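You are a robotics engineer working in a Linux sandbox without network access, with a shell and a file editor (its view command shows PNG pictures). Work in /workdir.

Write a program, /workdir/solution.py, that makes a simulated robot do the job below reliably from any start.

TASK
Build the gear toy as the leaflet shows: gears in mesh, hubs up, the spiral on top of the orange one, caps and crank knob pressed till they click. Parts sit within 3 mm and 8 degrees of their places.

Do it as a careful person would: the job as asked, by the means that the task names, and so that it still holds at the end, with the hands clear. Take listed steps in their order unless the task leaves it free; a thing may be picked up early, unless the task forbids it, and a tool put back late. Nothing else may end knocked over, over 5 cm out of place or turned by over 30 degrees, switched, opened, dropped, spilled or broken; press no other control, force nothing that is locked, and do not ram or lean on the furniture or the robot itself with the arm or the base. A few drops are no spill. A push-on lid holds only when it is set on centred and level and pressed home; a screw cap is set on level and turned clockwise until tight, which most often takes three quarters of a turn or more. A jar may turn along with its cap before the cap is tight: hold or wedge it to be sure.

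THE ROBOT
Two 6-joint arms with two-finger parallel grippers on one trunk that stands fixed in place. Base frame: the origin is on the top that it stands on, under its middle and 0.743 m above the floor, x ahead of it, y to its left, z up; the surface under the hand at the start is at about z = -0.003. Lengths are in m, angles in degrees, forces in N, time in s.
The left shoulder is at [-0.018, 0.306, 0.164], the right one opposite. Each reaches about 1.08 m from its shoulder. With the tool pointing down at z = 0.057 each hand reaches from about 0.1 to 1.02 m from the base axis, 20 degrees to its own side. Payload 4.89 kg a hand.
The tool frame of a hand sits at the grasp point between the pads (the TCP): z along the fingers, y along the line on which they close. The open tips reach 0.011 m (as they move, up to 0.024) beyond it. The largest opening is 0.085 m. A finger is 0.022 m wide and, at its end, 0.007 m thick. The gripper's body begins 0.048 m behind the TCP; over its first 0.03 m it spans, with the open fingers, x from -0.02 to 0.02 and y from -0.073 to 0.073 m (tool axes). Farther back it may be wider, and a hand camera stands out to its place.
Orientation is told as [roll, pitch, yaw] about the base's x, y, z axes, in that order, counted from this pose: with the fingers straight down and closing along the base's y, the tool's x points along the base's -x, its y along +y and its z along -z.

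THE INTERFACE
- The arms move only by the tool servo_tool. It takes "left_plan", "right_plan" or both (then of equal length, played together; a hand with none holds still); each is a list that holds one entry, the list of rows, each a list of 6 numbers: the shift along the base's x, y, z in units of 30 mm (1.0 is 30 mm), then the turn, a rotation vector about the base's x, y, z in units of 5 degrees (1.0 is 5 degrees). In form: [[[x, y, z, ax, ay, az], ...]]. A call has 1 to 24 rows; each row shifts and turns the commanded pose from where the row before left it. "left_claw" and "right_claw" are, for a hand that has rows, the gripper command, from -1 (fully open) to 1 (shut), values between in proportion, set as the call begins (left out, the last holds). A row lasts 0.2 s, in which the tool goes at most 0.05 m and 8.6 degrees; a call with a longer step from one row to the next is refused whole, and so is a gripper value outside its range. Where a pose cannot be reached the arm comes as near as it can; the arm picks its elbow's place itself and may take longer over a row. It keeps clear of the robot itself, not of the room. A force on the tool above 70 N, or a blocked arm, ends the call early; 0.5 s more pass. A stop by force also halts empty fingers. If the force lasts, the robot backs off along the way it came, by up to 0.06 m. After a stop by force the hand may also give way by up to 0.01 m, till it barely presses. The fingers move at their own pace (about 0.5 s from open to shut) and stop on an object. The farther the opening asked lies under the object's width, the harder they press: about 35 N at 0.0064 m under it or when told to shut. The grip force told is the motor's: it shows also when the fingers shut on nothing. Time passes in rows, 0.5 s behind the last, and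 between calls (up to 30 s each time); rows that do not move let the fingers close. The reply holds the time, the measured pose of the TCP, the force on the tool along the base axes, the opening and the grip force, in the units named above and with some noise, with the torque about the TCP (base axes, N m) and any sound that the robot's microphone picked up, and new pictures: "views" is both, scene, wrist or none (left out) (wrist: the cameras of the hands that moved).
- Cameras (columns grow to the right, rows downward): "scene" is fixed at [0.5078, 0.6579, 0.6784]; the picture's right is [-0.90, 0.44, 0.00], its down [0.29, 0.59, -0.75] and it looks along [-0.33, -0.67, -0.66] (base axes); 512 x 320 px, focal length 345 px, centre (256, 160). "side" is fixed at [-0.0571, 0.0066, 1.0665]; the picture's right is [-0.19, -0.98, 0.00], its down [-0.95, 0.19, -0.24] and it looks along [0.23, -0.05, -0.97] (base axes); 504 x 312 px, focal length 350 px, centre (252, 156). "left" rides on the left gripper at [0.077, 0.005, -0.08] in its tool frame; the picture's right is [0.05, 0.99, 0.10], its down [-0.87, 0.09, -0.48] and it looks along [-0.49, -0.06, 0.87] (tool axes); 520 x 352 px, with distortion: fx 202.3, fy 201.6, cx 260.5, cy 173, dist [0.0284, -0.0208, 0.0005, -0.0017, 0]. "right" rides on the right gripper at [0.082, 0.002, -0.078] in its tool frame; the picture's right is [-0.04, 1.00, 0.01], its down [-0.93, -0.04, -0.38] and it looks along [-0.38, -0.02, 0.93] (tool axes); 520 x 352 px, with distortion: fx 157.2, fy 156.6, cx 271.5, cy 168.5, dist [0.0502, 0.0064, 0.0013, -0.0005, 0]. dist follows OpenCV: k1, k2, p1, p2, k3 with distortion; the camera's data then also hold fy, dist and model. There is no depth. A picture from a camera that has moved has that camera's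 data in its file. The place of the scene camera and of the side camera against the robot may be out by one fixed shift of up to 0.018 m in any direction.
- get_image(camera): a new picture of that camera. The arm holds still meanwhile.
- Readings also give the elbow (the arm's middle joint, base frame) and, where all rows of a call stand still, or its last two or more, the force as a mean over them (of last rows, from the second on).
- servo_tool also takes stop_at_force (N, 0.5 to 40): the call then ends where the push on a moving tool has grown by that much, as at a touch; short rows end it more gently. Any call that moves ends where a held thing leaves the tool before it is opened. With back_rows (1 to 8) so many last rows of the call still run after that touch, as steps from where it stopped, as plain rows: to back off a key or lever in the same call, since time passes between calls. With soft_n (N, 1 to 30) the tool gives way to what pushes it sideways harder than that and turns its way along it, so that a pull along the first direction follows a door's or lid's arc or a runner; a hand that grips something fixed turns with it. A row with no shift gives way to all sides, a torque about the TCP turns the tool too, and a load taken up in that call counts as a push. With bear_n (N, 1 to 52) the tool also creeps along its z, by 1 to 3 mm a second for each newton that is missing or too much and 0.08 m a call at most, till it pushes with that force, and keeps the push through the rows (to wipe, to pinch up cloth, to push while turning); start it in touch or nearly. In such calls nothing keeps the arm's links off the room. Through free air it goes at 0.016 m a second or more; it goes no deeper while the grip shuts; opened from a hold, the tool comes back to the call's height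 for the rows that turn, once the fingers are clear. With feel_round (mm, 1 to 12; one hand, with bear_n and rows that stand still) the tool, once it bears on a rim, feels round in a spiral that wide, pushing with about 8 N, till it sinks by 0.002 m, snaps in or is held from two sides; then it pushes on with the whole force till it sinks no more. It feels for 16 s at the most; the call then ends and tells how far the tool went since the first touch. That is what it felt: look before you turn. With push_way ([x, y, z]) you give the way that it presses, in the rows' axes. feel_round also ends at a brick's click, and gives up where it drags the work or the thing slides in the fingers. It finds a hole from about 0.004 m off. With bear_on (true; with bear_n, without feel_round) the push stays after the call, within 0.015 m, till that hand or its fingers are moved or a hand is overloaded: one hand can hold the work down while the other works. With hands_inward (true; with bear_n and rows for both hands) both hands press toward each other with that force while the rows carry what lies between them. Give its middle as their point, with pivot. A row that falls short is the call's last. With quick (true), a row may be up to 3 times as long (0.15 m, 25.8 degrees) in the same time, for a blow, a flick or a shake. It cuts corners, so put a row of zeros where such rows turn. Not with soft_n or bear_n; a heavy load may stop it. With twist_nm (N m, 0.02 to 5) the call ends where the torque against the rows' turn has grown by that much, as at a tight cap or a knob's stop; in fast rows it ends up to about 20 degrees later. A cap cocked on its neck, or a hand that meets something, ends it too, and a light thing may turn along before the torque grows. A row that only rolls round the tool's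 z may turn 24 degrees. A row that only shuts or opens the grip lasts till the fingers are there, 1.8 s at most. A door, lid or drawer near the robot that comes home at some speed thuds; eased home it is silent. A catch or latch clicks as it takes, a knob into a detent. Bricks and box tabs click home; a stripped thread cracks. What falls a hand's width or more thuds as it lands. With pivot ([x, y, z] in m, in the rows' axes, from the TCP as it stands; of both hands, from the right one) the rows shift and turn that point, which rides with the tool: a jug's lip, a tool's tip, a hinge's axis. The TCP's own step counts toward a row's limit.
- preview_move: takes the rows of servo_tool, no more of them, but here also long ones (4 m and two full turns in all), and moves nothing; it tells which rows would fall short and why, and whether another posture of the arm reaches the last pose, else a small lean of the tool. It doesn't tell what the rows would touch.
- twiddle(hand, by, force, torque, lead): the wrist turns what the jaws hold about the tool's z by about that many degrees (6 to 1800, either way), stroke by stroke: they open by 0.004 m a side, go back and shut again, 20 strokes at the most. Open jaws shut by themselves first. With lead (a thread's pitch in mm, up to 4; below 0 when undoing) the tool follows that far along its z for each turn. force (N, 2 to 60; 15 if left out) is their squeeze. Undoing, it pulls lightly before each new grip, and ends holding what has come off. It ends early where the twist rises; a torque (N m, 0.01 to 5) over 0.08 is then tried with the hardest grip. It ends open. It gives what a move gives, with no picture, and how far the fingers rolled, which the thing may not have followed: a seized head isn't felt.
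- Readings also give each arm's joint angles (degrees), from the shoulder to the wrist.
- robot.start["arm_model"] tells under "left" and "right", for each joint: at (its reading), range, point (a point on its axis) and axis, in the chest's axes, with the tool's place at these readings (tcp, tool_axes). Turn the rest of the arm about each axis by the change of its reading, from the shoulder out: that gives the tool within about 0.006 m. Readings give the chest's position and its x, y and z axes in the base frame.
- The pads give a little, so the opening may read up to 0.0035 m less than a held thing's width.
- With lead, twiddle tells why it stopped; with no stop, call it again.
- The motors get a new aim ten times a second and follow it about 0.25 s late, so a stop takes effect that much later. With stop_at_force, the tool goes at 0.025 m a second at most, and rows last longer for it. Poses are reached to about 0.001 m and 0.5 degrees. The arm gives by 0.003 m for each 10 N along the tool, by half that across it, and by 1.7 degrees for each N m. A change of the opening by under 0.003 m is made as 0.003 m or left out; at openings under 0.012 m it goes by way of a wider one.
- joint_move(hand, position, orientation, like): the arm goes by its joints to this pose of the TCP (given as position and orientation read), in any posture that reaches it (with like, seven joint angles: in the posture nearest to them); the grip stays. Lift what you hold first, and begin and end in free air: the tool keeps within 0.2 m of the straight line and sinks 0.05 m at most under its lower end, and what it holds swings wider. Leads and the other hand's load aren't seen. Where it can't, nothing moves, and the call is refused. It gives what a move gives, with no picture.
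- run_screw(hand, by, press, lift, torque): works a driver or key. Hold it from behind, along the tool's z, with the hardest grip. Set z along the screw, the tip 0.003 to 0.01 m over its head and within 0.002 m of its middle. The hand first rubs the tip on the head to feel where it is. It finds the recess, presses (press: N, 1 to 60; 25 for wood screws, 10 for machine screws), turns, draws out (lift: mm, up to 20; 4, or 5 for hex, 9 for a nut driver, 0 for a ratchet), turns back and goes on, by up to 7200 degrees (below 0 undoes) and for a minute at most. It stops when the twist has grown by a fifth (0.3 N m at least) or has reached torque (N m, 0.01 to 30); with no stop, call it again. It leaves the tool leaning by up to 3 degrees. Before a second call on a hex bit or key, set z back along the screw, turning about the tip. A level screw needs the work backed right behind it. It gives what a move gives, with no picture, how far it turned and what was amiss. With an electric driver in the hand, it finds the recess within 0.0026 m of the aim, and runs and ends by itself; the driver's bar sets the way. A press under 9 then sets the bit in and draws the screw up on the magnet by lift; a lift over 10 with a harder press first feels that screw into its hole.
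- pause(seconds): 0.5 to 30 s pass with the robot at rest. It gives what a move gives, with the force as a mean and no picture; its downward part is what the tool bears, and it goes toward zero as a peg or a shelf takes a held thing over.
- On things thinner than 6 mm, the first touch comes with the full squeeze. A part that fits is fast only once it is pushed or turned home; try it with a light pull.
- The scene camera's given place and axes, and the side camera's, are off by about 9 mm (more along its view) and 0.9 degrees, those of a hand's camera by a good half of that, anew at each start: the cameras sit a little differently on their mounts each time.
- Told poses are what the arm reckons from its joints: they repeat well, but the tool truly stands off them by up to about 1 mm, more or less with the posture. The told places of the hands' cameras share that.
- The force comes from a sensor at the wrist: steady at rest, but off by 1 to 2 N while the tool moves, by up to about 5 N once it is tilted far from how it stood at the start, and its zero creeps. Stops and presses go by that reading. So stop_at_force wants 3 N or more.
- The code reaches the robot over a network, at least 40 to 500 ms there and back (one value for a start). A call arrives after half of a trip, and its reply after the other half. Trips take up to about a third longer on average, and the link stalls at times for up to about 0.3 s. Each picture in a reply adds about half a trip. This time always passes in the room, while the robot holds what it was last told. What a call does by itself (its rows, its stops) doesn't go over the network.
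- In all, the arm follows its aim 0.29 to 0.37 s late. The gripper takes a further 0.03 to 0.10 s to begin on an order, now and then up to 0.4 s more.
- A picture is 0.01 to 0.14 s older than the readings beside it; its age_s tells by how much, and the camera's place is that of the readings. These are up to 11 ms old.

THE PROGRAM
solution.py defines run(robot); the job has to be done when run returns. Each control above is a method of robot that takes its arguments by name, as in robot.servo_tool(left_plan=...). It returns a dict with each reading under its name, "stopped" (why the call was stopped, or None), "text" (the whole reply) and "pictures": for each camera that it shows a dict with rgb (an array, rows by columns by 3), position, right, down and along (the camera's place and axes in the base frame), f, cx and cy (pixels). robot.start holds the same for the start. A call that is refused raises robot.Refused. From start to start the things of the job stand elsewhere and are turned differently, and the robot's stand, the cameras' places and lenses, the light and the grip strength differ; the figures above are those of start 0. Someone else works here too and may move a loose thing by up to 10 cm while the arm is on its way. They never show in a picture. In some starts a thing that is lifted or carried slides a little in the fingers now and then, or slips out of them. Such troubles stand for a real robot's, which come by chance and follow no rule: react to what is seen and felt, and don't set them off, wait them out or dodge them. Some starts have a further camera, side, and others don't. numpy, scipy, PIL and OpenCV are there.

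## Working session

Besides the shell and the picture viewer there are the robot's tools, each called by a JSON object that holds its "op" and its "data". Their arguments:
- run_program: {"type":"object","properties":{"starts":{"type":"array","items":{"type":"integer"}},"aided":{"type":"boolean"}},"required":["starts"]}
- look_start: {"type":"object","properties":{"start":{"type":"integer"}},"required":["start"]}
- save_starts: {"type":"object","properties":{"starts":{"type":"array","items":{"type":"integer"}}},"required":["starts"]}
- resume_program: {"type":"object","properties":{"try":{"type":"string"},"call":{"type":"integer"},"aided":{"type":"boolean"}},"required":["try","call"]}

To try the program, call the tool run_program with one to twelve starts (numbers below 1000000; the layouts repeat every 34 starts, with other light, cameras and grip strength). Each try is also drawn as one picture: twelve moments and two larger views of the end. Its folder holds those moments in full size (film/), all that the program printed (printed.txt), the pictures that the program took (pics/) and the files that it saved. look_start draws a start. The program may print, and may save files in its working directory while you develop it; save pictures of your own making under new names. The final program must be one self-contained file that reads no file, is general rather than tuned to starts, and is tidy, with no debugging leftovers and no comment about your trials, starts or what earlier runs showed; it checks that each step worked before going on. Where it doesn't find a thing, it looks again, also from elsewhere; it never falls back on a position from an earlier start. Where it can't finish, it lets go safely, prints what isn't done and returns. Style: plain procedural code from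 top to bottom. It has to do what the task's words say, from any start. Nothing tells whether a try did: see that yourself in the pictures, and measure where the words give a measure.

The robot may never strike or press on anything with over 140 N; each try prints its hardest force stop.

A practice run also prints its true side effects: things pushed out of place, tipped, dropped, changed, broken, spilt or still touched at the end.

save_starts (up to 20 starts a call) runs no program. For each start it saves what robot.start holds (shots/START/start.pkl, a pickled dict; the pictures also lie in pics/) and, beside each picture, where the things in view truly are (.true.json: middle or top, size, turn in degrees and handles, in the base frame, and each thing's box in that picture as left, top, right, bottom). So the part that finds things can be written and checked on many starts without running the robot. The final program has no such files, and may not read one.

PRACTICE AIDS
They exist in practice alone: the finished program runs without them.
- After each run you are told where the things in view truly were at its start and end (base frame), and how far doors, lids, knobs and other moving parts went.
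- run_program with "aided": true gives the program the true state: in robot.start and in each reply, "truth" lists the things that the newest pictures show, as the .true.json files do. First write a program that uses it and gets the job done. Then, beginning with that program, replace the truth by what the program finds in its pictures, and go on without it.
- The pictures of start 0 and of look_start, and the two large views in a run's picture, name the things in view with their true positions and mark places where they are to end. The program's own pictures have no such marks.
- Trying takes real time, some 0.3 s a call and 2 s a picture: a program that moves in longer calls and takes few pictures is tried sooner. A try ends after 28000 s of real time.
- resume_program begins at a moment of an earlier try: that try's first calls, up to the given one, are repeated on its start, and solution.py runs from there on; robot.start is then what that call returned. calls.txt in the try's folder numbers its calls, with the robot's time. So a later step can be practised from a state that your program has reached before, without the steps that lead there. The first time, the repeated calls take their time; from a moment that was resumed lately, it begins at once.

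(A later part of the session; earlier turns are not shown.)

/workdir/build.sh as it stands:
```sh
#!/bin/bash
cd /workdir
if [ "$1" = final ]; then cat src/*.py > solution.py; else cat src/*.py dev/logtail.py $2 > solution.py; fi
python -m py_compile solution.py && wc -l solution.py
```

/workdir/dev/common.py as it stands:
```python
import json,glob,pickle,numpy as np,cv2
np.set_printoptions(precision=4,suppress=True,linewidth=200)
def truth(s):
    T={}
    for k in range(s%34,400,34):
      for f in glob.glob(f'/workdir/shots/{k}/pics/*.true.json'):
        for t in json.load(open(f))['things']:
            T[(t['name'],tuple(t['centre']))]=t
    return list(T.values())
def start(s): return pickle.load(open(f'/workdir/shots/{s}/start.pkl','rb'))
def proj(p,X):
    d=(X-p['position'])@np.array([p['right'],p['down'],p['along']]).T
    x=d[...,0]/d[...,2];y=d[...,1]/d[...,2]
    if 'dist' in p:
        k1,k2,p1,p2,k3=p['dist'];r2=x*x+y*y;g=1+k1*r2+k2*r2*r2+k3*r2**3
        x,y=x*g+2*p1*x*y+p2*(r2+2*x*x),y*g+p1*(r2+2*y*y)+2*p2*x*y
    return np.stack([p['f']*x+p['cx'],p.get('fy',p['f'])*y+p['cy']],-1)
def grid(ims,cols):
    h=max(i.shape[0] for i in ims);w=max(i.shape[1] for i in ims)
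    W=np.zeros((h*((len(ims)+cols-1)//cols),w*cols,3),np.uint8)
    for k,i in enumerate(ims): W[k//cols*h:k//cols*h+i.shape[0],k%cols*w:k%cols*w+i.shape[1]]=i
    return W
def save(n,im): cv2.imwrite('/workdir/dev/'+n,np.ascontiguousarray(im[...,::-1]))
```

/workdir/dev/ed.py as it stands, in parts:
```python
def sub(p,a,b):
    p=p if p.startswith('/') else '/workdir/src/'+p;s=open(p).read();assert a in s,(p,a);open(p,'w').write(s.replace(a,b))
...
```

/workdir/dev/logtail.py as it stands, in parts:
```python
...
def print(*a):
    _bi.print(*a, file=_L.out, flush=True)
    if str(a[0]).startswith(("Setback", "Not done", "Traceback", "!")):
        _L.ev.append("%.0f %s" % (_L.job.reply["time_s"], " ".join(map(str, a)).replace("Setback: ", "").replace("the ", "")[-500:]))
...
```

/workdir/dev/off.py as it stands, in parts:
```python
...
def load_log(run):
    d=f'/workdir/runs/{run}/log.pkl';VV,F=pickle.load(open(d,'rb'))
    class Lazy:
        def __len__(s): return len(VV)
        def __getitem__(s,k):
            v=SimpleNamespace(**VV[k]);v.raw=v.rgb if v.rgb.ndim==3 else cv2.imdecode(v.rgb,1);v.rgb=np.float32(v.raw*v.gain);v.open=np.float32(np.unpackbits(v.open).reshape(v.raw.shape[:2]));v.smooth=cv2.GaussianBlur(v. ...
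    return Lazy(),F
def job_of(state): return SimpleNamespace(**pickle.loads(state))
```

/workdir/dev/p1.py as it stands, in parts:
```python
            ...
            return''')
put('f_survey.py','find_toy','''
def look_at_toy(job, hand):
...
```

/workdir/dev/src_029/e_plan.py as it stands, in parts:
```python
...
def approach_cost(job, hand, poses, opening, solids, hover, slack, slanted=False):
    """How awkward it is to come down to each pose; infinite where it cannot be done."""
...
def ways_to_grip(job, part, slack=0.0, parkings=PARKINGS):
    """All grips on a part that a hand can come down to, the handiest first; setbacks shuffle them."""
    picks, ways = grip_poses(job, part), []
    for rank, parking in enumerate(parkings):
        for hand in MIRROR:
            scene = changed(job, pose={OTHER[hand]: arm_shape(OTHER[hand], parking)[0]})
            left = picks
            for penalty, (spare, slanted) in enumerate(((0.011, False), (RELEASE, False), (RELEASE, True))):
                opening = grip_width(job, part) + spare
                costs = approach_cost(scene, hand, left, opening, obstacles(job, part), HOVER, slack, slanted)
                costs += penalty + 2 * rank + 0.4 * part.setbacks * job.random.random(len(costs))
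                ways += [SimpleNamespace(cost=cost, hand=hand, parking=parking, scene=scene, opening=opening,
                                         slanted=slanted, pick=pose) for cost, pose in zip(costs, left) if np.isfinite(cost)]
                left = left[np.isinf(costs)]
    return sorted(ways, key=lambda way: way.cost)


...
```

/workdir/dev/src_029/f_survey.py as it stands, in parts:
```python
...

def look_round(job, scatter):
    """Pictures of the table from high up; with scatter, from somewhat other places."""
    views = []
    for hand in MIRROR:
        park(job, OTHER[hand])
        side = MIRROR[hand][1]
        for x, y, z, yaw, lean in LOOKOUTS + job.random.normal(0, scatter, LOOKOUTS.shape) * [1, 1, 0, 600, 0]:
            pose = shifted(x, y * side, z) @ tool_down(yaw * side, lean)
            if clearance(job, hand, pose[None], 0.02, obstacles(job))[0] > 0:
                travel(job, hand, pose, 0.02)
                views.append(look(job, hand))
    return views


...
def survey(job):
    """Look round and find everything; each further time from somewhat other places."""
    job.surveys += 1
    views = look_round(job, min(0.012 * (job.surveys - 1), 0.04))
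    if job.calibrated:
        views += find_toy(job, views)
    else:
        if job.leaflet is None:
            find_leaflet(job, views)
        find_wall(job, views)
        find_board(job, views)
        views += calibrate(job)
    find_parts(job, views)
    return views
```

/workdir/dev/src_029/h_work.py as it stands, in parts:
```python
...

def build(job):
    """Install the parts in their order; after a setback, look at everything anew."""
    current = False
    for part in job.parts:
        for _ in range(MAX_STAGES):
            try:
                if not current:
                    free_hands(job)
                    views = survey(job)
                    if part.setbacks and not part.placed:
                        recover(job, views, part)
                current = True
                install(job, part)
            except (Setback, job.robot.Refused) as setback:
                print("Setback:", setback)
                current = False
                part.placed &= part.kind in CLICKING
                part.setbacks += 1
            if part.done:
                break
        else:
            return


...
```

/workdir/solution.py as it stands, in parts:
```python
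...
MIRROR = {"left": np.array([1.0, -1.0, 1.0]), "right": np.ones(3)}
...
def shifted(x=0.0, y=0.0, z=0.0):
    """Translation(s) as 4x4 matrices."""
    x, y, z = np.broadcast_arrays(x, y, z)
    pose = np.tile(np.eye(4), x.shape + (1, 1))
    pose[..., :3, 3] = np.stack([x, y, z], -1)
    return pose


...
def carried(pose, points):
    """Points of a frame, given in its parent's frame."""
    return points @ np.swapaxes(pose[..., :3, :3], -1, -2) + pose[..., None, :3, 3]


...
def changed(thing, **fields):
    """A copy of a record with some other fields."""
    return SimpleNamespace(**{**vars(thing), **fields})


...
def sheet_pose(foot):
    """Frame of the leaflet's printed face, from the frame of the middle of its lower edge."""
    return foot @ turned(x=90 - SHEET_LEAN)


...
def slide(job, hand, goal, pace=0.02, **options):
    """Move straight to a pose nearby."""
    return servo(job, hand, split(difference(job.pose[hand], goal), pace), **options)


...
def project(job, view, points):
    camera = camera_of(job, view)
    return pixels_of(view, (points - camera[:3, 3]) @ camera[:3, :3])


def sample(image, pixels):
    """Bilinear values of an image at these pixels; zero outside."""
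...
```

{"op": "run_program", "data": {"starts": [115,116,117], "aided": true}}

```text
start 115: the program ran to its end; ended at 1498 s after 769 calls; force stops 0; side effects: none; picture: runs/030_start115/film.png
truly, at the start (base frame, m): gear board middle [0.24, 0.02, 0.026], turned -91.0 degrees; red gear middle [0.239, 0.26, 0.008], turned -139.0 degrees; yellow gear middle [0.247, -0.189, 0.008], turned 74.0 degrees; blue gear middle [0.365, -0.331, 0.008], turned 115.0 degrees; orange gear middle [0.365, 0.521, 0.008], turned -1.0 degrees; green gear middle [0.339, 0.322, 0.008], turned 108.0 degrees; spiral disc middle [0.056, -0.179, 0.002], turned -1.0 degrees; axle cap middle [0.393, -0.046, 0.005], turned 117.0 degrees; axle cap middle [0.417, 0.091, 0.005], turned -51.0 degrees; axle cap middle [0.381, 0.158, 0.005], turned 157.0 degrees; axle cap middle [0.131, -0.069, 0.005], turned -69.0 degrees; axle cap middle [0.426, -0.014, 0.005], turned -38.0 degrees; crank knob middle [0.381, 0.053, 0.006], turned -76.0 degrees; gear toy leaflet middle [0.549, 0.071, 0.14], turned -87.0 degrees
truly, at the end (base frame, m): gear board middle [0.239, 0.022, 0.026], turned -91.0 degrees; red gear middle [0.235, 0.103, 0.027], turned -91.0 degrees; yellow gear middle [0.269, 0.042, 0.027], turned 161.0 degrees; blue gear middle [0.222, 0.005, 0.027], turned 176.0 degrees; orange gear middle [0.257, -0.039, 0.027], turned -77.0 degrees; green gear middle [0.224, -0.072, 0.027], turned -40.0 degrees; spiral disc middle [0.257, -0.039, 0.04], turned 90.0 degrees; axle cap middle [0.224, -0.071, 0.044], turned 67.0 degrees; axle cap middle [0.222, 0.004, 0.044], turned -100.0 degrees; axle cap middle [0.269, 0.043, 0.044], turned 132.0 degrees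; axle cap middle [0.257, -0.039, 0.053], turned 130.0 degrees; axle cap middle [0.235, 0.104, 0.044], turned -76.0 degrees; crank knob middle [0.235, 0.073, 0.039], turned -120.0 degrees
181 yellow is not where it was; 455 ! slip 4.0s after grip in ['fetch', 'fetch', 'pick'] [339. 323. 113.]; 455 green slipped out of fingers; 664 SABOTAGE flip disc; righted; 1080 SABOTAGE flip cap of orange; righted; righted END 1498s cpu 280 views 198

start 116: the program ran to its end; ended at 1957 s after 866 calls; force stops 0; side effects: none; picture: runs/030_start116/film.png
truly, at the start (base frame, m): gear board middle [0.262, 0.013, 0.029], turned 84.0 degrees; red gear middle [0.16, 0.25, 0.01], turned 36.0 degrees; yellow gear middle [0.132, -0.205, 0.01], turned -9.0 degrees; blue gear middle [0.345, -0.236, 0.01], turned -79.0 degrees; orange gear middle [0.367, 0.268, 0.01], turned 147.0 degrees; green gear middle [0.309, 0.368, 0.01], turned 115.0 degrees; spiral disc middle [0.291, -0.36, 0.004], turned 163.0 degrees; axle cap middle [0.221, 0.385, 0.007], turned 33.0 degrees; axle cap middle [0.455, 0.005, 0.007], turned 94.0 degrees; axle cap middle [0.398, 0.107, 0.007], turned -7.0 degrees; axle cap middle [0.437, -0.18, 0.007], turned 126.0 degrees; axle cap middle [0.465, 0.078, 0.007], turned -61.0 degrees; crank knob middle [0.472, -0.064, 0.008], turned 77.0 degrees; gear toy leaflet middle [0.608, -0.013, 0.133], turned -86.0 degrees
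truly, at the end (base frame, m): gear board middle [0.271, 0.013, 0.029], turned 83.0 degrees; red gear middle [0.267, -0.076, 0.03], turned 85.0 degrees; yellow gear middle [0.237, -0.006, 0.03], turned -133.0 degrees; blue gear middle [0.292, 0.03, 0.03], turned -31.0 degrees; orange gear middle [0.259, 0.081, 0.03], turned 50.0 degrees; green gear middle [0.298, 0.112, 0.03], turned 105.0 degrees; spiral disc middle [0.259, 0.081, 0.045], turned -97.0 degrees; axle cap middle [0.298, 0.112, 0.049], turned -46.0 degrees; axle cap middle [0.267, -0.075, 0.049], turned 102.0 degrees; axle cap middle [0.292, 0.03, 0.049], turned -32.0 degrees; axle cap middle [0.258, 0.081, 0.058], turned 161.0 degrees; axle cap middle [0.237, -0.006, 0.049], turned -105.0 degrees; crank knob middle [0.271, -0.043, 0.044], turned 12.0 degrees
223 SABOTAGE toy yellow; 402 fingers missed yellow; 576 fingers missed yellow; righted; 1048 SABOTAGE flip disc; 1190 ! off disc [ 42.  -5. -51.] 179 120; righted; 1523 SABOTAGE flip cap of orange; 1663 ! off cap [ 1. -1.  1.] 3 0; 1766 ! off cap [ 0. -0.  0.] 3 0; righted; press knob END 1957s cpu 318 views 216

start 117: the program ran to its end; ended at 1770 s after 886 calls; force stops 0; side effects: none; picture: runs/030_start117/film.png
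truly, at the start (base frame, m): gear board middle [0.31, 0.051, 0.022], turned -88.0 degrees; red gear middle [0.209, 0.364, 0.004], turned 167.0 degrees; yellow gear middle [0.232, 0.528, 0.004], turned -109.0 degrees; blue gear middle [0.325, -0.155, 0.004], turned -67.0 degrees; orange gear middle [0.593, 0.321, 0.004], turned -83.0 degrees; green gear middle [0.187, -0.023, 0.004], turned -72.0 degrees; spiral disc middle [0.109, -0.193, -0.002], turned 116.0 degrees; axle cap middle [0.404, 0.515, 0.001], turned 4.0 degrees; axle cap middle [0.182, 0.044, 0.001], turned 27.0 degrees; axle cap middle [0.459, 0.202, 0.001], turned -152.0 degrees; axle cap middle [0.432, 0.001, 0.001], turned 18.0 degrees; axle cap middle [0.417, 0.091, 0.001], turned 172.0 degrees; crank knob middle [0.235, -0.251, 0.002], turned -51.0 degrees; gear toy leaflet middle [0.589, 0.061, 0.118], turned -89.0 degrees
truly, at the end (base frame, m): gear board middle [0.31, 0.051, 0.022], turned -88.0 degrees; red gear middle [0.302, 0.134, 0.023], turned -88.0 degrees; yellow gear middle [0.34, 0.073, 0.023], turned 164.0 degrees; blue gear middle [0.293, 0.032, 0.023], turned -46.0 degrees; orange gear middle [0.331, -0.011, 0.023], turned -32.0 degrees; green gear middle [0.298, -0.045, 0.023], turned -65.0 degrees; spiral disc middle [0.331, -0.011, 0.037], turned -87.0 degrees; axle cap middle [0.293, 0.032, 0.04], turned -67.0 degrees; axle cap middle [0.331, -0.011, 0.049], turned -125.0 degrees; axle cap middle [0.298, -0.046, 0.04], turned -122.0 degrees; axle cap middle [0.302, 0.134, 0.04], turned 27.0 degrees; axle cap middle [0.34, 0.073, 0.04], turned 153.0 degrees; crank knob middle [0.304, 0.103, 0.035], turned -150.0 degrees
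215 SABOTAGE toy yellow; righted; 471 ! slip 3.3s after grip in ['fetch', 'fetch', 'pick'] [ 325. -156.   96.]; 471 blue slipped out of fingers; 786 SABOTAGE flip disc; righted; 1207 SABOTAGE flip cap of orange; righted; 1485 ! slip 3.9s after grip in ['fetch', 'fetch', 'pick'] [459. 202. 100.]; 1485 cap of green slipped out of fingers; righted END 1770s cpu 321 views 224
```

```bash
cd /workdir; ./build.sh final; awk 'length>120{print FILENAME": "FNR": "length}' src/*.py; python - <<'E'
import ast,re
s=open('/workdir/solution.py').read()
t=ast.parse(s)
names=[]
for n in t.body:
    if isinstance(n,ast.FunctionDef): names.append(n.name)
    elif isinstance(n,ast.Assign):
        for x in ast.walk(n):
            if isinstance(x,ast.Name) and isinstance(x.ctx,ast.Store) and x.id.isupper(): names.append(x.id)
for n in names:
    c=len(re.findall(r'\b'+n+r'\b',s))
    if c<2: print('unused',n)
for f in ast.walk(t):
    if isinstance(f,ast.FunctionDef):
        st={x.id for x in ast.walk(f) if isinstance(x,ast.Name) and isinstance(x.ctx,ast.Store)}|{a.arg for a in f.args.args}
        ld={x.id for x in ast.walk(f) if isinstance(x,ast.Name) and isinstance(x.ctx,ast.Load)}
        if st-ld-{'_'}: print(f.name,st-ld-{'_'})
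E
cat > dev/t30.py <<'E'
from off import *
ims=[]
for s in range(103,115):
    V,F=load_log(f'029_start{s}')
    job=job_of(V[30].state)
    w=job.leaflet.width
    x,y=np.meshgrid(np.linspace(-.52,.52,420)*w,np.linspace(.73,-.02,300)*w)
    P=carried(sheet_pose(job.leaflet.pose),np.dstack([x,y,0*x]).reshape(-1,3)).reshape(300,420,3)
    best=None
    for k in range(22):
        v=V[k];px=project(job,v,P);seen=sample(v.open,px)>.9
        area=np.abs(np.cross(np.gradient(px,axis=0),np.gradient(px,axis=1)))
        sc=np.sqrt(np.minimum(area,1)*seen).mean()
        if best is None or sc>best[0]: best=(sc,sample(v.rgb,px))
    im=best[1];ims.append((im/np.percentile(im,95)*240).clip(0,255).astype(np.uint8))
cv2.imwrite('/workdir/dev/a.png',np.vstack([np.hstack(ims[k:k+4]) for k in (0,4,8)])[...,::-1])
E
cd dev; python t30.py 2>&1 | tail -3
```

```text
1890 solution.py
src/e_plan.py: 61: 125
unused run
/workdir/dev/t30.py:12: DeprecationWarning: Arrays of 2-dimensional vectors are deprecated. Use arrays of 3-dimensional vectors instead. (deprecated in NumPy 2.0)
  area=np.abs(np.cross(np.gradient(px,axis=0),np.gradient(px,axis=1)))
```

View /workdir/dev/a.png

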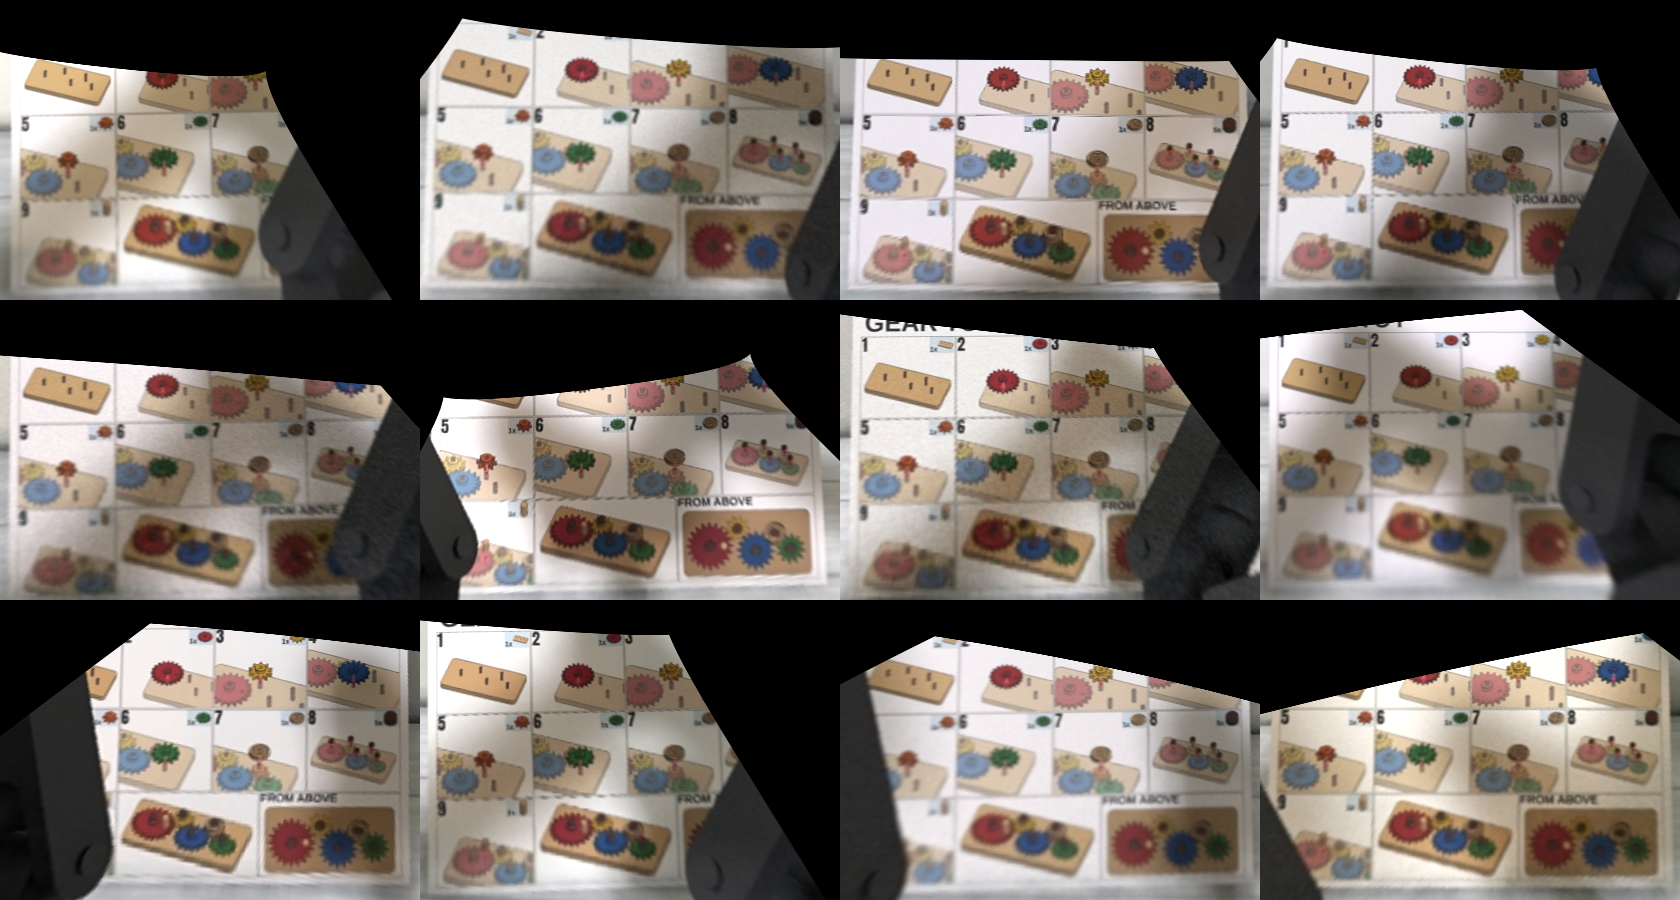

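```bash
cd /workdir/dev; python - <<'E'
from ed import *
sub('e_plan.py','''                ways += [SimpleNamespace(cost=cost, hand=hand, parking=parking, scene=scene, opening=opening,
                                         slanted=slanted, pick=pose) for cost, pose in zip(costs, left) if np.isfinite(cost)]
                left = left[np.isinf(costs)]
''','''                way = SimpleNamespace(hand=hand, parking=parking, scene=scene, opening=opening, slanted=slanted)
                ways += [changed(way, cost=cost, pick=pose) for cost, pose in zip(costs, untaken) if np.isfinite(cost)]
                untaken = untaken[np.isinf(costs)]
''')
sub('e_plan.py','            left = picks\n','            untaken = picks\n')
sub('e_plan.py','approach_cost(scene, hand, left, opening','approach_cost(scene, hand, untaken, opening')
sub('h_work.py','''    for hand in MIRROR:
        slide(job, hand, shifted(-0.03, 0, max(0.03, 0.37 - job.pose[hand][2, 3])) @ job.pose[hand], 0.04)
    build(job)
''','''    build(job)
''')
sub('f_survey.py','''def look_round(job, scatter):''','''def draw_back(job):
    """Take both hands up and back, away from whatever stands ahead and has not been seen yet."""
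    for hand in MIRROR:
        slide(job, hand, shifted(-0.03, 0, max(0.03, 0.37 - job.pose[hand][2, 3])) @ job.pose[hand], 0.04)


def look_round(job, scatter):''')
sub('f_survey.py','''    job.surveys += 1
''','''    job.surveys += 1
    if job.surveys == 1:
        draw_back(job)
''')
E
cd ..; ./build.sh final; awk 'length>120{print FILENAME": "FNR": "length}' solution.py; grep -n "debug\|truth\|open(" solution.py
```

```text
1896 solution.py
```

{"op": "run_program", "data": {"starts": [118,119,120,121,122,123,124,125,126,127,128,129]}}

```text
start 118: the program ran to its end; ended at 863 s after 438 calls; force stops 0; side effects: none; picture: runs/031_start118/film.png
truly, at the start (base frame, m): gear board middle [0.258, 0.065, 0.019], turned 1.0 degrees; red gear middle [0.515, -0.215, 0.001], turned -165.0 degrees; yellow gear middle [0.299, -0.181, 0.001], turned -35.0 degrees; blue gear middle [0.178, 0.361, 0.001], turned -157.0 degrees; orange gear middle [0.485, 0.476, 0.001], turned 43.0 degrees; green gear middle [0.372, 0.236, 0.001], turned 69.0 degrees; spiral disc middle [0.18, -0.313, -0.005], turned -29.0 degrees; axle cap middle [0.374, 0.456, -0.002], turned -96.0 degrees; axle cap middle [0.166, 0.215, -0.002], turned 27.0 degrees; axle cap middle [0.22, -0.117, -0.002], turned -71.0 degrees; axle cap middle [0.43, 0.346, -0.002], turned -98.0 degrees; axle cap middle [0.444, 0.096, -0.002], turned -42.0 degrees; crank knob middle [0.335, -0.268, -0.001], turned -94.0 degrees; gear toy leaflet middle [0.598, 0.084, 0.126], turned -88.0 degrees
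truly, at the end (base frame, m): gear board middle [0.258, 0.065, 0.019], turned 1.0 degrees; red gear middle [0.175, 0.058, 0.019], turned 2.0 degrees; yellow gear middle [0.236, 0.095, 0.019], turned -37.0 degrees; blue gear middle [0.277, 0.048, 0.019], turned -157.0 degrees; orange gear middle [0.319, 0.086, 0.019], turned 56.0 degrees; green gear middle [0.354, 0.053, 0.019], turned 55.0 degrees; spiral disc middle [0.32, 0.086, 0.034], turned 3.0 degrees; axle cap middle [0.354, 0.053, 0.037], turned -157.0 degrees; axle cap middle [0.277, 0.048, 0.037], turned 25.0 degrees; axle cap middle [0.319, 0.086, 0.046], turned -48.0 degrees; axle cap middle [0.236, 0.095, 0.037], turned -146.0 degrees; axle cap middle [0.175, 0.058, 0.037], turned -72.0 degrees; crank knob middle [0.206, 0.06, 0.032], turned -60.0 degrees
Setback: the blue is not where it was
The gear toy is built.

start 119: the program ran to its end; ended at 1006 s after 466 calls; force stops 0; side effects: none; picture: runs/031_start119/film.png
truly, at the start (base frame, m): gear board middle [0.297, -0.019, 0.025], turned -86.0 degrees; red gear middle [0.074, 0.177, 0.007], turned 165.0 degrees; yellow gear middle [0.214, 0.219, 0.007], turned 23.0 degrees; blue gear middle [0.411, -0.312, 0.007], turned -53.0 degrees; orange gear middle [0.31, 0.337, 0.007], turned -15.0 degrees; green gear middle [0.336, -0.424, 0.007], turned 53.0 degrees; spiral disc middle [0.414, 0.28, 0.001], turned -84.0 degrees; axle cap middle [0.436, -0.03, 0.004], turned 18.0 degrees; axle cap middle [0.25, -0.319, 0.004], turned 175.0 degrees; axle cap middle [0.134, 0.016, 0.004], turned -91.0 degrees; axle cap middle [0.099, -0.138, 0.004], turned -86.0 degrees; axle cap middle [0.101, -0.187, 0.004],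 turned -172.0 degrees; crank knob middle [0.039, -0.187, 0.005], turned -53.0 degrees; gear toy leaflet middle [0.573, 0.05, 0.135], turned -90.0 degrees
truly, at the end (base frame, m): gear board middle [0.228, -0.068, 0.025], turned -87.0 degrees; red gear middle [0.218, 0.014, 0.026], turned -87.0 degrees; yellow gear middle [0.257, -0.046, 0.026], turned -16.0 degrees; blue gear middle [0.212, -0.087, 0.026], turned 1.0 degrees; orange gear middle [0.251, -0.129, 0.026], turned -120.0 degrees; green gear middle [0.219, -0.165, 0.026], turned 114.0 degrees; spiral disc middle [0.251, -0.129, 0.04], turned -86.0 degrees; axle cap middle [0.219, 0.014, 0.044], turned 69.0 degrees; axle cap middle [0.212, -0.087, 0.044], turned -169.0 degrees; axle cap middle [0.219, -0.164, 0.044], turned 123.0 degrees; axle cap middle [0.251, -0.129, 0.052], turned -105.0 degrees; axle cap middle [0.257, -0.045, 0.044], turned 160.0 degrees; crank knob middle [0.221, -0.015, 0.039], turned -120.0 degrees
Setback: the board could not be measured
The gear toy is built.

start 120: the program ran to its end; ended at 638 s after 370 calls; force stops 0; side effects: none; picture: runs/031_start120/film.png
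truly, at the start (base frame, m): gear board middle [0.275, 0.01, 0.019], turned -79.0 degrees; red gear middle [0.153, 0.266, 0.001], turned -127.0 degrees; yellow gear middle [0.308, -0.284, 0.001], turned 5.0 degrees; blue gear middle [0.396, -0.246, 0.001], turned -7.0 degrees; orange gear middle [0.221, 0.389, 0.001], turned -162.0 degrees; green gear middle [0.39, 0.234, 0.001], turned 20.0 degrees; spiral disc middle [0.386, -0.376, -0.005], turned -110.0 degrees; axle cap middle [0.358, 0.33, -0.002], turned 48.0 degrees; axle cap middle [0.488, -0.195, -0.002], turned -164.0 degrees; axle cap middle [0.423, 0.058, -0.002], turned -157.0 degrees; axle cap middle [0.499, -0.021, -0.002], turned -125.0 degrees; axle cap middle [0.15, -0.213, -0.002], turned -160.0 degrees; crank knob middle [0.497, -0.298, -0.001], turned -64.0 degrees; gear toy leaflet middle [0.617, 0.035, 0.114], turned -86.0 degrees
truly, at the end (base frame, m): gear board middle [0.276, 0.01, 0.019], turned -79.0 degrees; red gear middle [0.255, 0.092, 0.02], turned -78.0 degrees; yellow gear middle [0.301, 0.037, 0.02], turned 137.0 degrees; blue gear middle [0.262, -0.011, 0.02], turned 31.0 degrees; orange gear middle [0.307, -0.048, 0.02], turned 160.0 degrees; green gear middle [0.28, -0.088, 0.02], turned -88.0 degrees; spiral disc middle [0.307, -0.048, 0.034], turned -79.0 degrees; axle cap middle [0.307, -0.048, 0.047], turned -12.0 degrees; axle cap middle [0.254, 0.091, 0.038], turned -114.0 degrees; axle cap middle [0.262, -0.012, 0.038], turned -171.0 degrees; axle cap middle [0.302, 0.037, 0.038], turned -168.0 degrees; axle cap middle [0.28, -0.088, 0.038], turned -172.0 degrees; crank knob middle [0.261, 0.061, 0.033], turned -114.0 degrees
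The gear toy is built.

start 121: the program ran to its end; ended at 922 s after 515 calls; force stops 0; side effects: none; picture: runs/031_start121/film.png
truly, at the start (base frame, m): gear board middle [0.282, 0.084, 0.023], turned -88.0 degrees; red gear middle [0.189, 0.297, 0.004], turned -15.0 degrees; yellow gear middle [0.219, -0.192, 0.004], turned -79.0 degrees; blue gear middle [0.326, -0.173, 0.004], turned -174.0 degrees; orange gear middle [0.426, -0.02, 0.004], turned -59.0 degrees; green gear middle [0.312, 0.311, 0.004], turned 60.0 degrees; spiral disc middle [0.271, -0.347, -0.002], turned 89.0 degrees; axle cap middle [0.106, 0.099, 0.001], turned 162.0 degrees; axle cap middle [0.156, 0.03, 0.001], turned -36.0 degrees; axle cap middle [0.429, 0.13, 0.001], turned 28.0 degrees; axle cap middle [0.455, -0.27, 0.001], turned 121.0 degrees; axle cap middle [0.355, 0.462, 0.001], turned -75.0 degrees; crank knob middle [0.388, 0.213, 0.002], turned 56.0 degrees; gear toy leaflet middle [0.574, 0.073, 0.133], turned -90.0 degrees
truly, at the end (base frame, m): gear board middle [0.282, 0.083, 0.023], turned -88.0 degrees; red gear middle [0.274, 0.171, 0.024], turned -87.0 degrees; yellow gear middle [0.314, 0.107, 0.024], turned -17.0 degrees; blue gear middle [0.264, 0.064, 0.024], turned -136.0 degrees; orange gear middle [0.305, 0.018, 0.024], turned 14.0 degrees; green gear middle [0.27, -0.019, 0.024], turned -66.0 degrees; spiral disc middle [0.305, 0.018, 0.039], turned 99.0 degrees; axle cap middle [0.264, 0.063, 0.043], turned 179.0 degrees; axle cap middle [0.27, -0.019, 0.043], turned -38.0 degrees; axle cap middle [0.313, 0.107, 0.043], turned 2.0 degrees; axle cap middle [0.274, 0.171, 0.043], turned -178.0 degrees; axle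 cap middle [0.305, 0.018, 0.052], turned -146.0 degrees; crank knob middle [0.276, 0.138, 0.037], turned -132.0 degrees
Setback: the red is not where it was
Setback: the green slipped out of the fingers
The gear toy is built.

start 122: the program ran to its end; ended at 678 s after 359 calls; force stops 0; side effects: none; picture: runs/031_start122/film.png
truly, at the start (base frame, m): gear board middle [0.312, 0.094, 0.024], turned -86.0 degrees; red gear middle [0.191, 0.324, 0.006], turned 83.0 degrees; yellow gear middle [0.13, 0.099, 0.006], turned -24.0 degrees; blue gear middle [0.43, -0.271, 0.006], turned -66.0 degrees; orange gear middle [0.376, 0.497, 0.006], turned -50.0 degrees; green gear middle [0.37, 0.406, 0.006], turned 72.0 degrees; spiral disc middle [0.38, -0.096, 0.0], turned 67.0 degrees; axle cap middle [0.313, 0.513, 0.003], turned 63.0 degrees; axle cap middle [0.395, 0.335, 0.003], turned 74.0 degrees; axle cap middle [0.308, 0.277, 0.003], turned -2.0 degrees; axle cap middle [0.317, -0.092, 0.003], turned -77.0 degrees; axle cap middle [0.424, 0.112, 0.003], turned 96.0 degrees; crank knob middle [0.174, -0.215, 0.004], turned 115.0 degrees; gear toy leaflet middle [0.602, 0.117, 0.128], turned -86.0 degrees
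truly, at the end (base frame, m): gear board middle [0.313, 0.094, 0.024], turned -86.0 degrees; red gear middle [0.301, 0.179, 0.025], turned -85.0 degrees; yellow gear middle [0.342, 0.118, 0.025], turned -14.0 degrees; blue gear middle [0.297, 0.074, 0.025], turned -20.0 degrees; orange gear middle [0.338, 0.032, 0.025], turned -119.0 degrees; green gear middle [0.306, -0.005, 0.025], turned -64.0 degrees; spiral disc middle [0.337, 0.032, 0.039], turned 97.0 degrees; axle cap middle [0.342, 0.118, 0.043], turned -19.0 degrees; axle cap middle [0.337, 0.032, 0.052], turned 28.0 degrees; axle cap middle [0.3, 0.179, 0.043], turned 36.0 degrees; axle cap middle [0.306, -0.005, 0.043], turned -115.0 degrees; axle cap middle [0.296, 0.074, 0.043], turned 67.0 degrees; crank knob middle [0.304, 0.147, 0.038], turned -126.0 degrees
The gear toy is built.

start 123: the program ran to its end; ended at 819 s after 450 calls; force stops 0; side effects: none; picture: runs/031_start123/film.png
truly, at the start (base frame, m): gear board middle [0.317, 0.015, 0.023], turned -84.0 degrees; red gear middle [0.178, 0.281, 0.005], turned 50.0 degrees; yellow gear middle [0.153, -0.243, 0.005], turned -97.0 degrees; blue gear middle [0.309, 0.315, 0.005], turned 177.0 degrees; orange gear middle [0.357, -0.19, 0.005], turned 163.0 degrees; green gear middle [0.266, 0.411, 0.005], turned -75.0 degrees; spiral disc middle [0.203, -0.368, -0.001], turned 88.0 degrees; axle cap middle [0.205, 0.087, 0.002], turned -18.0 degrees; axle cap middle [0.131, 0.003, 0.002], turned -76.0 degrees; axle cap middle [0.432, 0.071, 0.002], turned -60.0 degrees; axle cap middle [0.521, -0.243, 0.002], turned -27.0 degrees; axle cap middle [0.46, -0.057, 0.002], turned -109.0 degrees; crank knob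 middle [0.34, 0.208, 0.003], turned -177.0 degrees; gear toy leaflet middle [0.577, 0.047, 0.123], turned -83.0 degrees
truly, at the end (base frame, m): gear board middle [0.319, 0.015, 0.023], turned -83.0 degrees; red gear middle [0.304, 0.098, 0.024], turned -83.0 degrees; yellow gear middle [0.346, 0.041, 0.024], turned -47.0 degrees; blue gear middle [0.304, -0.005, 0.024], turned 117.0 degrees; orange gear middle [0.345, -0.045, 0.024], turned 109.0 degrees; green gear middle [0.316, -0.082, 0.024], turned -122.0 degrees; spiral disc middle [0.345, -0.044, 0.038], turned -86.0 degrees; axle cap middle [0.345, -0.044, 0.051], turned -71.0 degrees; axle cap middle [0.316, -0.082, 0.042], turned 174.0 degrees; axle cap middle [0.304, -0.005, 0.042], turned -70.0 degrees; axle cap middle [0.346, 0.04, 0.042], turned -14.0 degrees; axle cap middle [0.303, 0.097, 0.042], turned -154.0 degrees; crank knob middle [0.308, 0.067, 0.036], turned -115.0 degrees
Setback: the yellow is not where it was
The gear toy is built.

start 124: the program ran to its end; ended at 774 s after 349 calls; force stops 0; side effects: none; picture: runs/031_start124/film.png
truly, at the start (base frame, m): gear board middle [0.301, -0.001, 0.026], turned 95.0 degrees; red gear middle [0.105, 0.186, 0.008], turned 62.0 degrees; yellow gear middle [0.101, -0.105, 0.008], turned -50.0 degrees; blue gear middle [0.379, -0.245, 0.008], turned -101.0 degrees; orange gear middle [0.422, 0.365, 0.008], turned -154.0 degrees; green gear middle [0.304, 0.298, 0.008], turned -153.0 degrees; spiral disc middle [0.194, -0.243, 0.002], turned -89.0 degrees; axle cap middle [0.142, 0.018, 0.005], turned 44.0 degrees; axle cap middle [0.381, 0.261, 0.005], turned -101.0 degrees; axle cap middle [0.41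, -0.024, 0.005], turned -142.0 degrees; axle cap middle [0.268, 0.191, 0.005], turned 150.0 degrees; axle cap middle [0.42, 0.032, 0.005], turned 133.0 degrees; crank knob middle [0.295, -0.202, 0.006], turned 121.0 degrees; gear toy leaflet middle [0.594, 0.045, 0.132], turned -89.0 degrees
truly, at the end (base frame, m): gear board middle [0.301, -0.001, 0.026], turned 95.0 degrees; red gear middle [0.314, -0.083, 0.027], turned 95.0 degrees; yellow gear middle [0.273, -0.025, 0.027], turned 22.0 degrees; blue gear middle [0.317, 0.019, 0.027], turned -64.0 degrees; orange gear middle [0.276, 0.059, 0.027], turned 150.0 degrees; green gear middle [0.307, 0.096, 0.027], turned -122.0 degrees; spiral disc middle [0.276, 0.06, 0.041], turned -83.0 degrees; axle cap middle [0.307, 0.096, 0.045], turned 124.0 degrees; axle cap middle [0.317, 0.019, 0.045], turned -142.0 degrees; axle cap middle [0.273, -0.025, 0.045], turned -105.0 degrees; axle cap middle [0.276, 0.06, 0.053], turned 120.0 degrees; axle cap middle [0.314, -0.083, 0.045], turned 129.0 degrees; crank knob middle [0.311, -0.052, 0.039], turned 145.0 degrees
The gear toy is built.

start 125: the program ran to its end; ended at 886 s after 461 calls; force stops 0; side effects: none; picture: runs/031_start125/film.png
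truly, at the start (base frame, m): gear board middle [0.289, -0.05, 0.018], turned -87.0 degrees; red gear middle [0.272, 0.162, 0.001], turned 164.0 degrees; yellow gear middle [0.374, -0.245, 0.001], turned -146.0 degrees; blue gear middle [0.364, 0.29, 0.001], turned -46.0 degrees; orange gear middle [0.255, 0.389, 0.001], turned -37.0 degrees; green gear middle [0.131, -0.147, 0.001], turned 143.0 degrees; spiral disc middle [0.289, -0.377, -0.005], turned 178.0 degrees; axle cap middle [0.087, 0.041, -0.002], turned 165.0 degrees; axle cap middle [0.425, 0.406, -0.002], turned -28.0 degrees; axle cap middle [0.169, -0.066, -0.002], turned 3.0 degrees; axle cap middle [0.445, -0.049, -0.002], turned 75.0 degrees; axle cap middle [0.119, -0.02, -0.002], turned -49.0 degrees; crank knob middle [0.417, 0.099, -0.001], turned 64.0 degrees; gear toy leaflet middle [0.572, 0.025, 0.116], turned -78.0 degrees
truly, at the end (base frame, m): gear board middle [0.289, -0.051, 0.018], turned -87.0 degrees; red gear middle [0.279, 0.03, 0.019], turned -87.0 degrees; yellow gear middle [0.318, -0.028, 0.019], turned -15.0 degrees; blue gear middle [0.274, -0.07, 0.019], turned -88.0 degrees; orange gear middle [0.312, -0.111, 0.019], turned -166.0 degrees; green gear middle [0.281, -0.146, 0.019], turned 117.0 degrees; spiral disc middle [0.312, -0.111, 0.033], turned -88.0 degrees; axle cap middle [0.312, -0.111, 0.045], turned -122.0 degrees; axle cap middle [0.279, 0.031, 0.037], turned -88.0 degrees; axle cap middle [0.273, -0.07, 0.037], turned -12.0 degrees; axle cap middle [0.318, -0.028, 0.037], turned 87.0 degrees; axle cap middle [0.281, -0.146, 0.037], turned 169.0 degrees; crank knob middle [0.28, -0.001, 0.032], turned -119.0 degrees
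Setback: the disc is not where it was
The gear toy is built.

start 126: the program ran to its end; ended at 732 s after 434 calls; force stops 0; side effects: none; picture: runs/031_start126/film.png
truly, at the start (base frame, m): gear board middle [0.317, 0.032, 0.024], turned -88.0 degrees; red gear middle [0.377, -0.249, 0.005], turned 11.0 degrees; yellow gear middle [0.411, 0.419, 0.005], turned -174.0 degrees; blue gear middle [0.148, 0.303, 0.005], turned 176.0 degrees; orange gear middle [0.153, 0.1, 0.005], turned 19.0 degrees; green gear middle [0.334, -0.404, 0.005], turned 79.0 degrees; axle cap middle [0.473, -0.194, 0.002], turned 141.0 degrees; axle cap middle [0.364, 0.31, 0.002], turned -108.0 degrees; axle cap middle [0.42, -0.025, 0.002], turned -15.0 degrees; axle cap middle [0.201, -0.043, 0.002], turned 79.0 degrees; axle cap middle [0.212, -0.198, 0.002], turned 130.0 degrees; crank knob middle [0.398, -0.164, 0.003], turned 32.0 degrees; gear toy leaflet middle [0.593, 0.03, 0.137], turned -87.0 degrees
truly, at the end (base frame, m): gear board middle [0.319, 0.031, 0.024], turned -88.0 degrees; red gear middle [0.309, 0.118, 0.025], turned -89.0 degrees; yellow gear middle [0.35, 0.054, 0.025], turned 92.0 degrees; blue gear middle [0.301, 0.011, 0.025], turned -158.0 degrees; orange gear middle [0.342, -0.033, 0.025], turned 65.0 degrees; green gear middle [0.308, -0.07, 0.025], turned 139.0 degrees; spiral disc middle [0.342, -0.033, 0.04], turned -87.0 degrees; axle cap middle [0.35, 0.055, 0.044], turned -174.0 degrees; axle cap middle [0.301, 0.011, 0.044], turned -152.0 degrees; axle cap middle [0.31, 0.118, 0.044], turned -44.0 degrees; axle cap middle [0.307, -0.07, 0.044], turned 75.0 degrees; axle cap middle [0.341, -0.033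, 0.053], turned 140.0 degrees; crank knob middle [0.31, 0.085, 0.038], turned -140.0 degrees
Setback: the orange slipped out of the fingers
The gear toy is built.

start 127: the program ran to its end; ended at 681 s after 382 calls; force stops 0; side effects: none; picture: runs/031_start127/film.png
truly, at the start (base frame, m): gear board middle [0.274, -0.023, 0.021], turned -89.0 degrees; red gear middle [0.114, 0.172, 0.002], turned -125.0 degrees; yellow gear middle [0.196, -0.253, 0.002], turned -26.0 degrees; blue gear middle [0.383, -0.283, 0.002], turned -3.0 degrees; orange gear middle [0.163, 0.369, 0.002], turned 12.0 degrees; green gear middle [0.297, 0.269, 0.002], turned -34.0 degrees; spiral disc middle [0.409, 0.29, -0.004], turned 14.0 degrees; axle cap middle [0.435, -0.36, -0.001], turned 75.0 degrees; axle cap middle [0.099, -0.07, -0.001], turned 7.0 degrees; axle cap middle [0.255, -0.246, -0.001], turned 86.0 degrees; axle cap middle [0.389, 0.1, -0.001], turned -138.0 degrees; axle cap middle [0.432, -0.078, -0.001], turned 170.0 degrees; crank knob middle [0.467, -0.275, 0.0], turned 55.0 degrees; gear toy leaflet middle [0.585, -0.043, 0.134], turned -87.0 degrees
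truly, at the end (base frame, m): gear board middle [0.276, -0.022, 0.021], turned -89.0 degrees; red gear middle [0.268, 0.064, 0.022], turned -89.0 degrees; yellow gear middle [0.307, 0.001, 0.022], turned 57.0 degrees; blue gear middle [0.258, -0.042, 0.022], turned 42.0 degrees; orange gear middle [0.298, -0.088, 0.022], turned 16.0 degrees; green gear middle [0.263, -0.124, 0.022], turned -69.0 degrees; spiral disc middle [0.298, -0.088, 0.037], turned -86.0 degrees; axle cap middle [0.307, 0.001, 0.041], turned 126.0 degrees; axle cap middle [0.263, -0.124, 0.041], turned 25.0 degrees; axle cap middle [0.258, -0.042, 0.041], turned 105.0 degrees; axle cap middle [0.298, -0.088, 0.05], turned -169.0 degrees; axle cap middle [0.268, 0.065, 0.041], turned -168.0 degrees; crank knob middle [0.269, 0.032, 0.035], turned -117.0 degrees
The gear toy is built.

start 128: the program ran to its end; ended at 689 s after 376 calls; force stops 0; side effects: none; picture: runs/031_start128/film.png
truly, at the start (base frame, m): gear board middle [0.303, -0.013, 0.028], turned -95.0 degrees; red gear middle [0.404, -0.313, 0.009], turned 111.0 degrees; yellow gear middle [0.172, -0.065, 0.009], turned 132.0 degrees; blue gear middle [0.17, 0.184, 0.009], turned 109.0 degrees; orange gear middle [0.319, 0.232, 0.009], turned -138.0 degrees; green gear middle [0.441, 0.201, 0.009], turned -29.0 degrees; spiral disc middle [0.144, -0.19, 0.003], turned -178.0 degrees; axle cap middle [0.407, 0.299, 0.006], turned -163.0 degrees; axle cap middle [0.42, 0.088, 0.006], turned 172.0 degrees; axle cap middle [0.454, 0.046, 0.006], turned 156.0 degrees; axle cap middle [0.481, 0.138, 0.006], turned -127.0 degrees; axle cap middle [0.26, -0.193, 0.006], turned -98.0 degrees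; crank knob middle [0.449, -0.077, 0.007], turned 30.0 degrees; gear toy leaflet middle [0.598, -0.076, 0.137], turned -95.0 degrees
truly, at the end (base frame, m): gear board middle [0.305, -0.013, 0.028], turned -95.0 degrees; red gear middle [0.307, 0.075, 0.029], turned -94.0 degrees; yellow gear middle [0.339, 0.007, 0.029], turned -171.0 degrees; blue gear middle [0.286, -0.031, 0.029], turned 85.0 degrees; orange gear middle [0.32, -0.081, 0.029], turned 139.0 degrees; green gear middle [0.282, -0.112, 0.029], turned -40.0 degrees; spiral disc middle [0.32, -0.08, 0.044], turned -93.0 degrees; axle cap middle [0.32, -0.08, 0.057], turned 151.0 degrees; axle cap middle [0.285, -0.031, 0.048], turned 140.0 degrees; axle cap middle [0.282, -0.113, 0.048], turned 147.0 degrees; axle cap middle [0.339, 0.007, 0.048], turned -156.0 degrees; axle cap middle [0.307, 0.075, 0.048], turned -126.0 degrees; crank knob middle [0.304, 0.043, 0.042], turned -110.0 degrees
The gear toy is built.

start 129: the program ran to its end; ended at 650 s after 374 calls; force stops 0; side effects: none; picture: runs/031_start129/film.png
truly, at the start (base frame, m): gear board middle [0.329, -0.075, 0.023], turned -106.0 degrees; red gear middle [0.154, 0.261, 0.005], turned -167.0 degrees; yellow gear middle [0.468, 0.319, 0.005], turned -11.0 degrees; blue gear middle [0.455, 0.215, 0.005], turned 119.0 degrees; orange gear middle [0.202, -0.388, 0.005], turned 62.0 degrees; green gear middle [0.403, -0.343, 0.005], turned -168.0 degrees; spiral disc middle [0.386, -0.494, 0.0], turned 41.0 degrees; axle cap middle [0.272, 0.158, 0.003], turned -60.0 degrees; axle cap middle [0.465, -0.062, 0.003], turned 89.0 degrees; axle cap middle [0.146, -0.256, 0.003], turned 52.0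 degrees; axle cap middle [0.254, -0.257, 0.003], turned 78.0 degrees; axle cap middle [0.525, -0.342, 0.003], turned -170.0 degrees; crank knob middle [0.174, -0.082, 0.003], turned 157.0 degrees; gear toy leaflet middle [0.607, -0.063, 0.131], turned -86.0 degrees
truly, at the end (base frame, m): gear board middle [0.33, -0.077, 0.023], turned -106.0 degrees; red gear middle [0.348, 0.003, 0.024], turned -106.0 degrees; yellow gear middle [0.365, -0.065, 0.024], turned -107.0 degrees; blue gear middle [0.309, -0.09, 0.024], turned 72.0 degrees; orange gear middle [0.331, -0.142, 0.024], turned 174.0 degrees; green gear middle [0.29, -0.164, 0.024], turned -143.0 degrees; spiral disc middle [0.331, -0.142, 0.038], turned 73.0 degrees; axle cap middle [0.332, -0.142, 0.05], turned -86.0 degrees; axle cap middle [0.29, -0.164, 0.042], turned 101.0 degrees; axle cap middle [0.365, -0.065, 0.042], turned 37.0 degrees; axle cap middle [0.309, -0.09, 0.042], turned 100.0 degrees; axle cap middle [0.348, 0.003, 0.042], turned -160.0 degrees; crank knob middle [0.339, -0.026, 0.037], turned -109.0 degrees
The gear toy is built.
```

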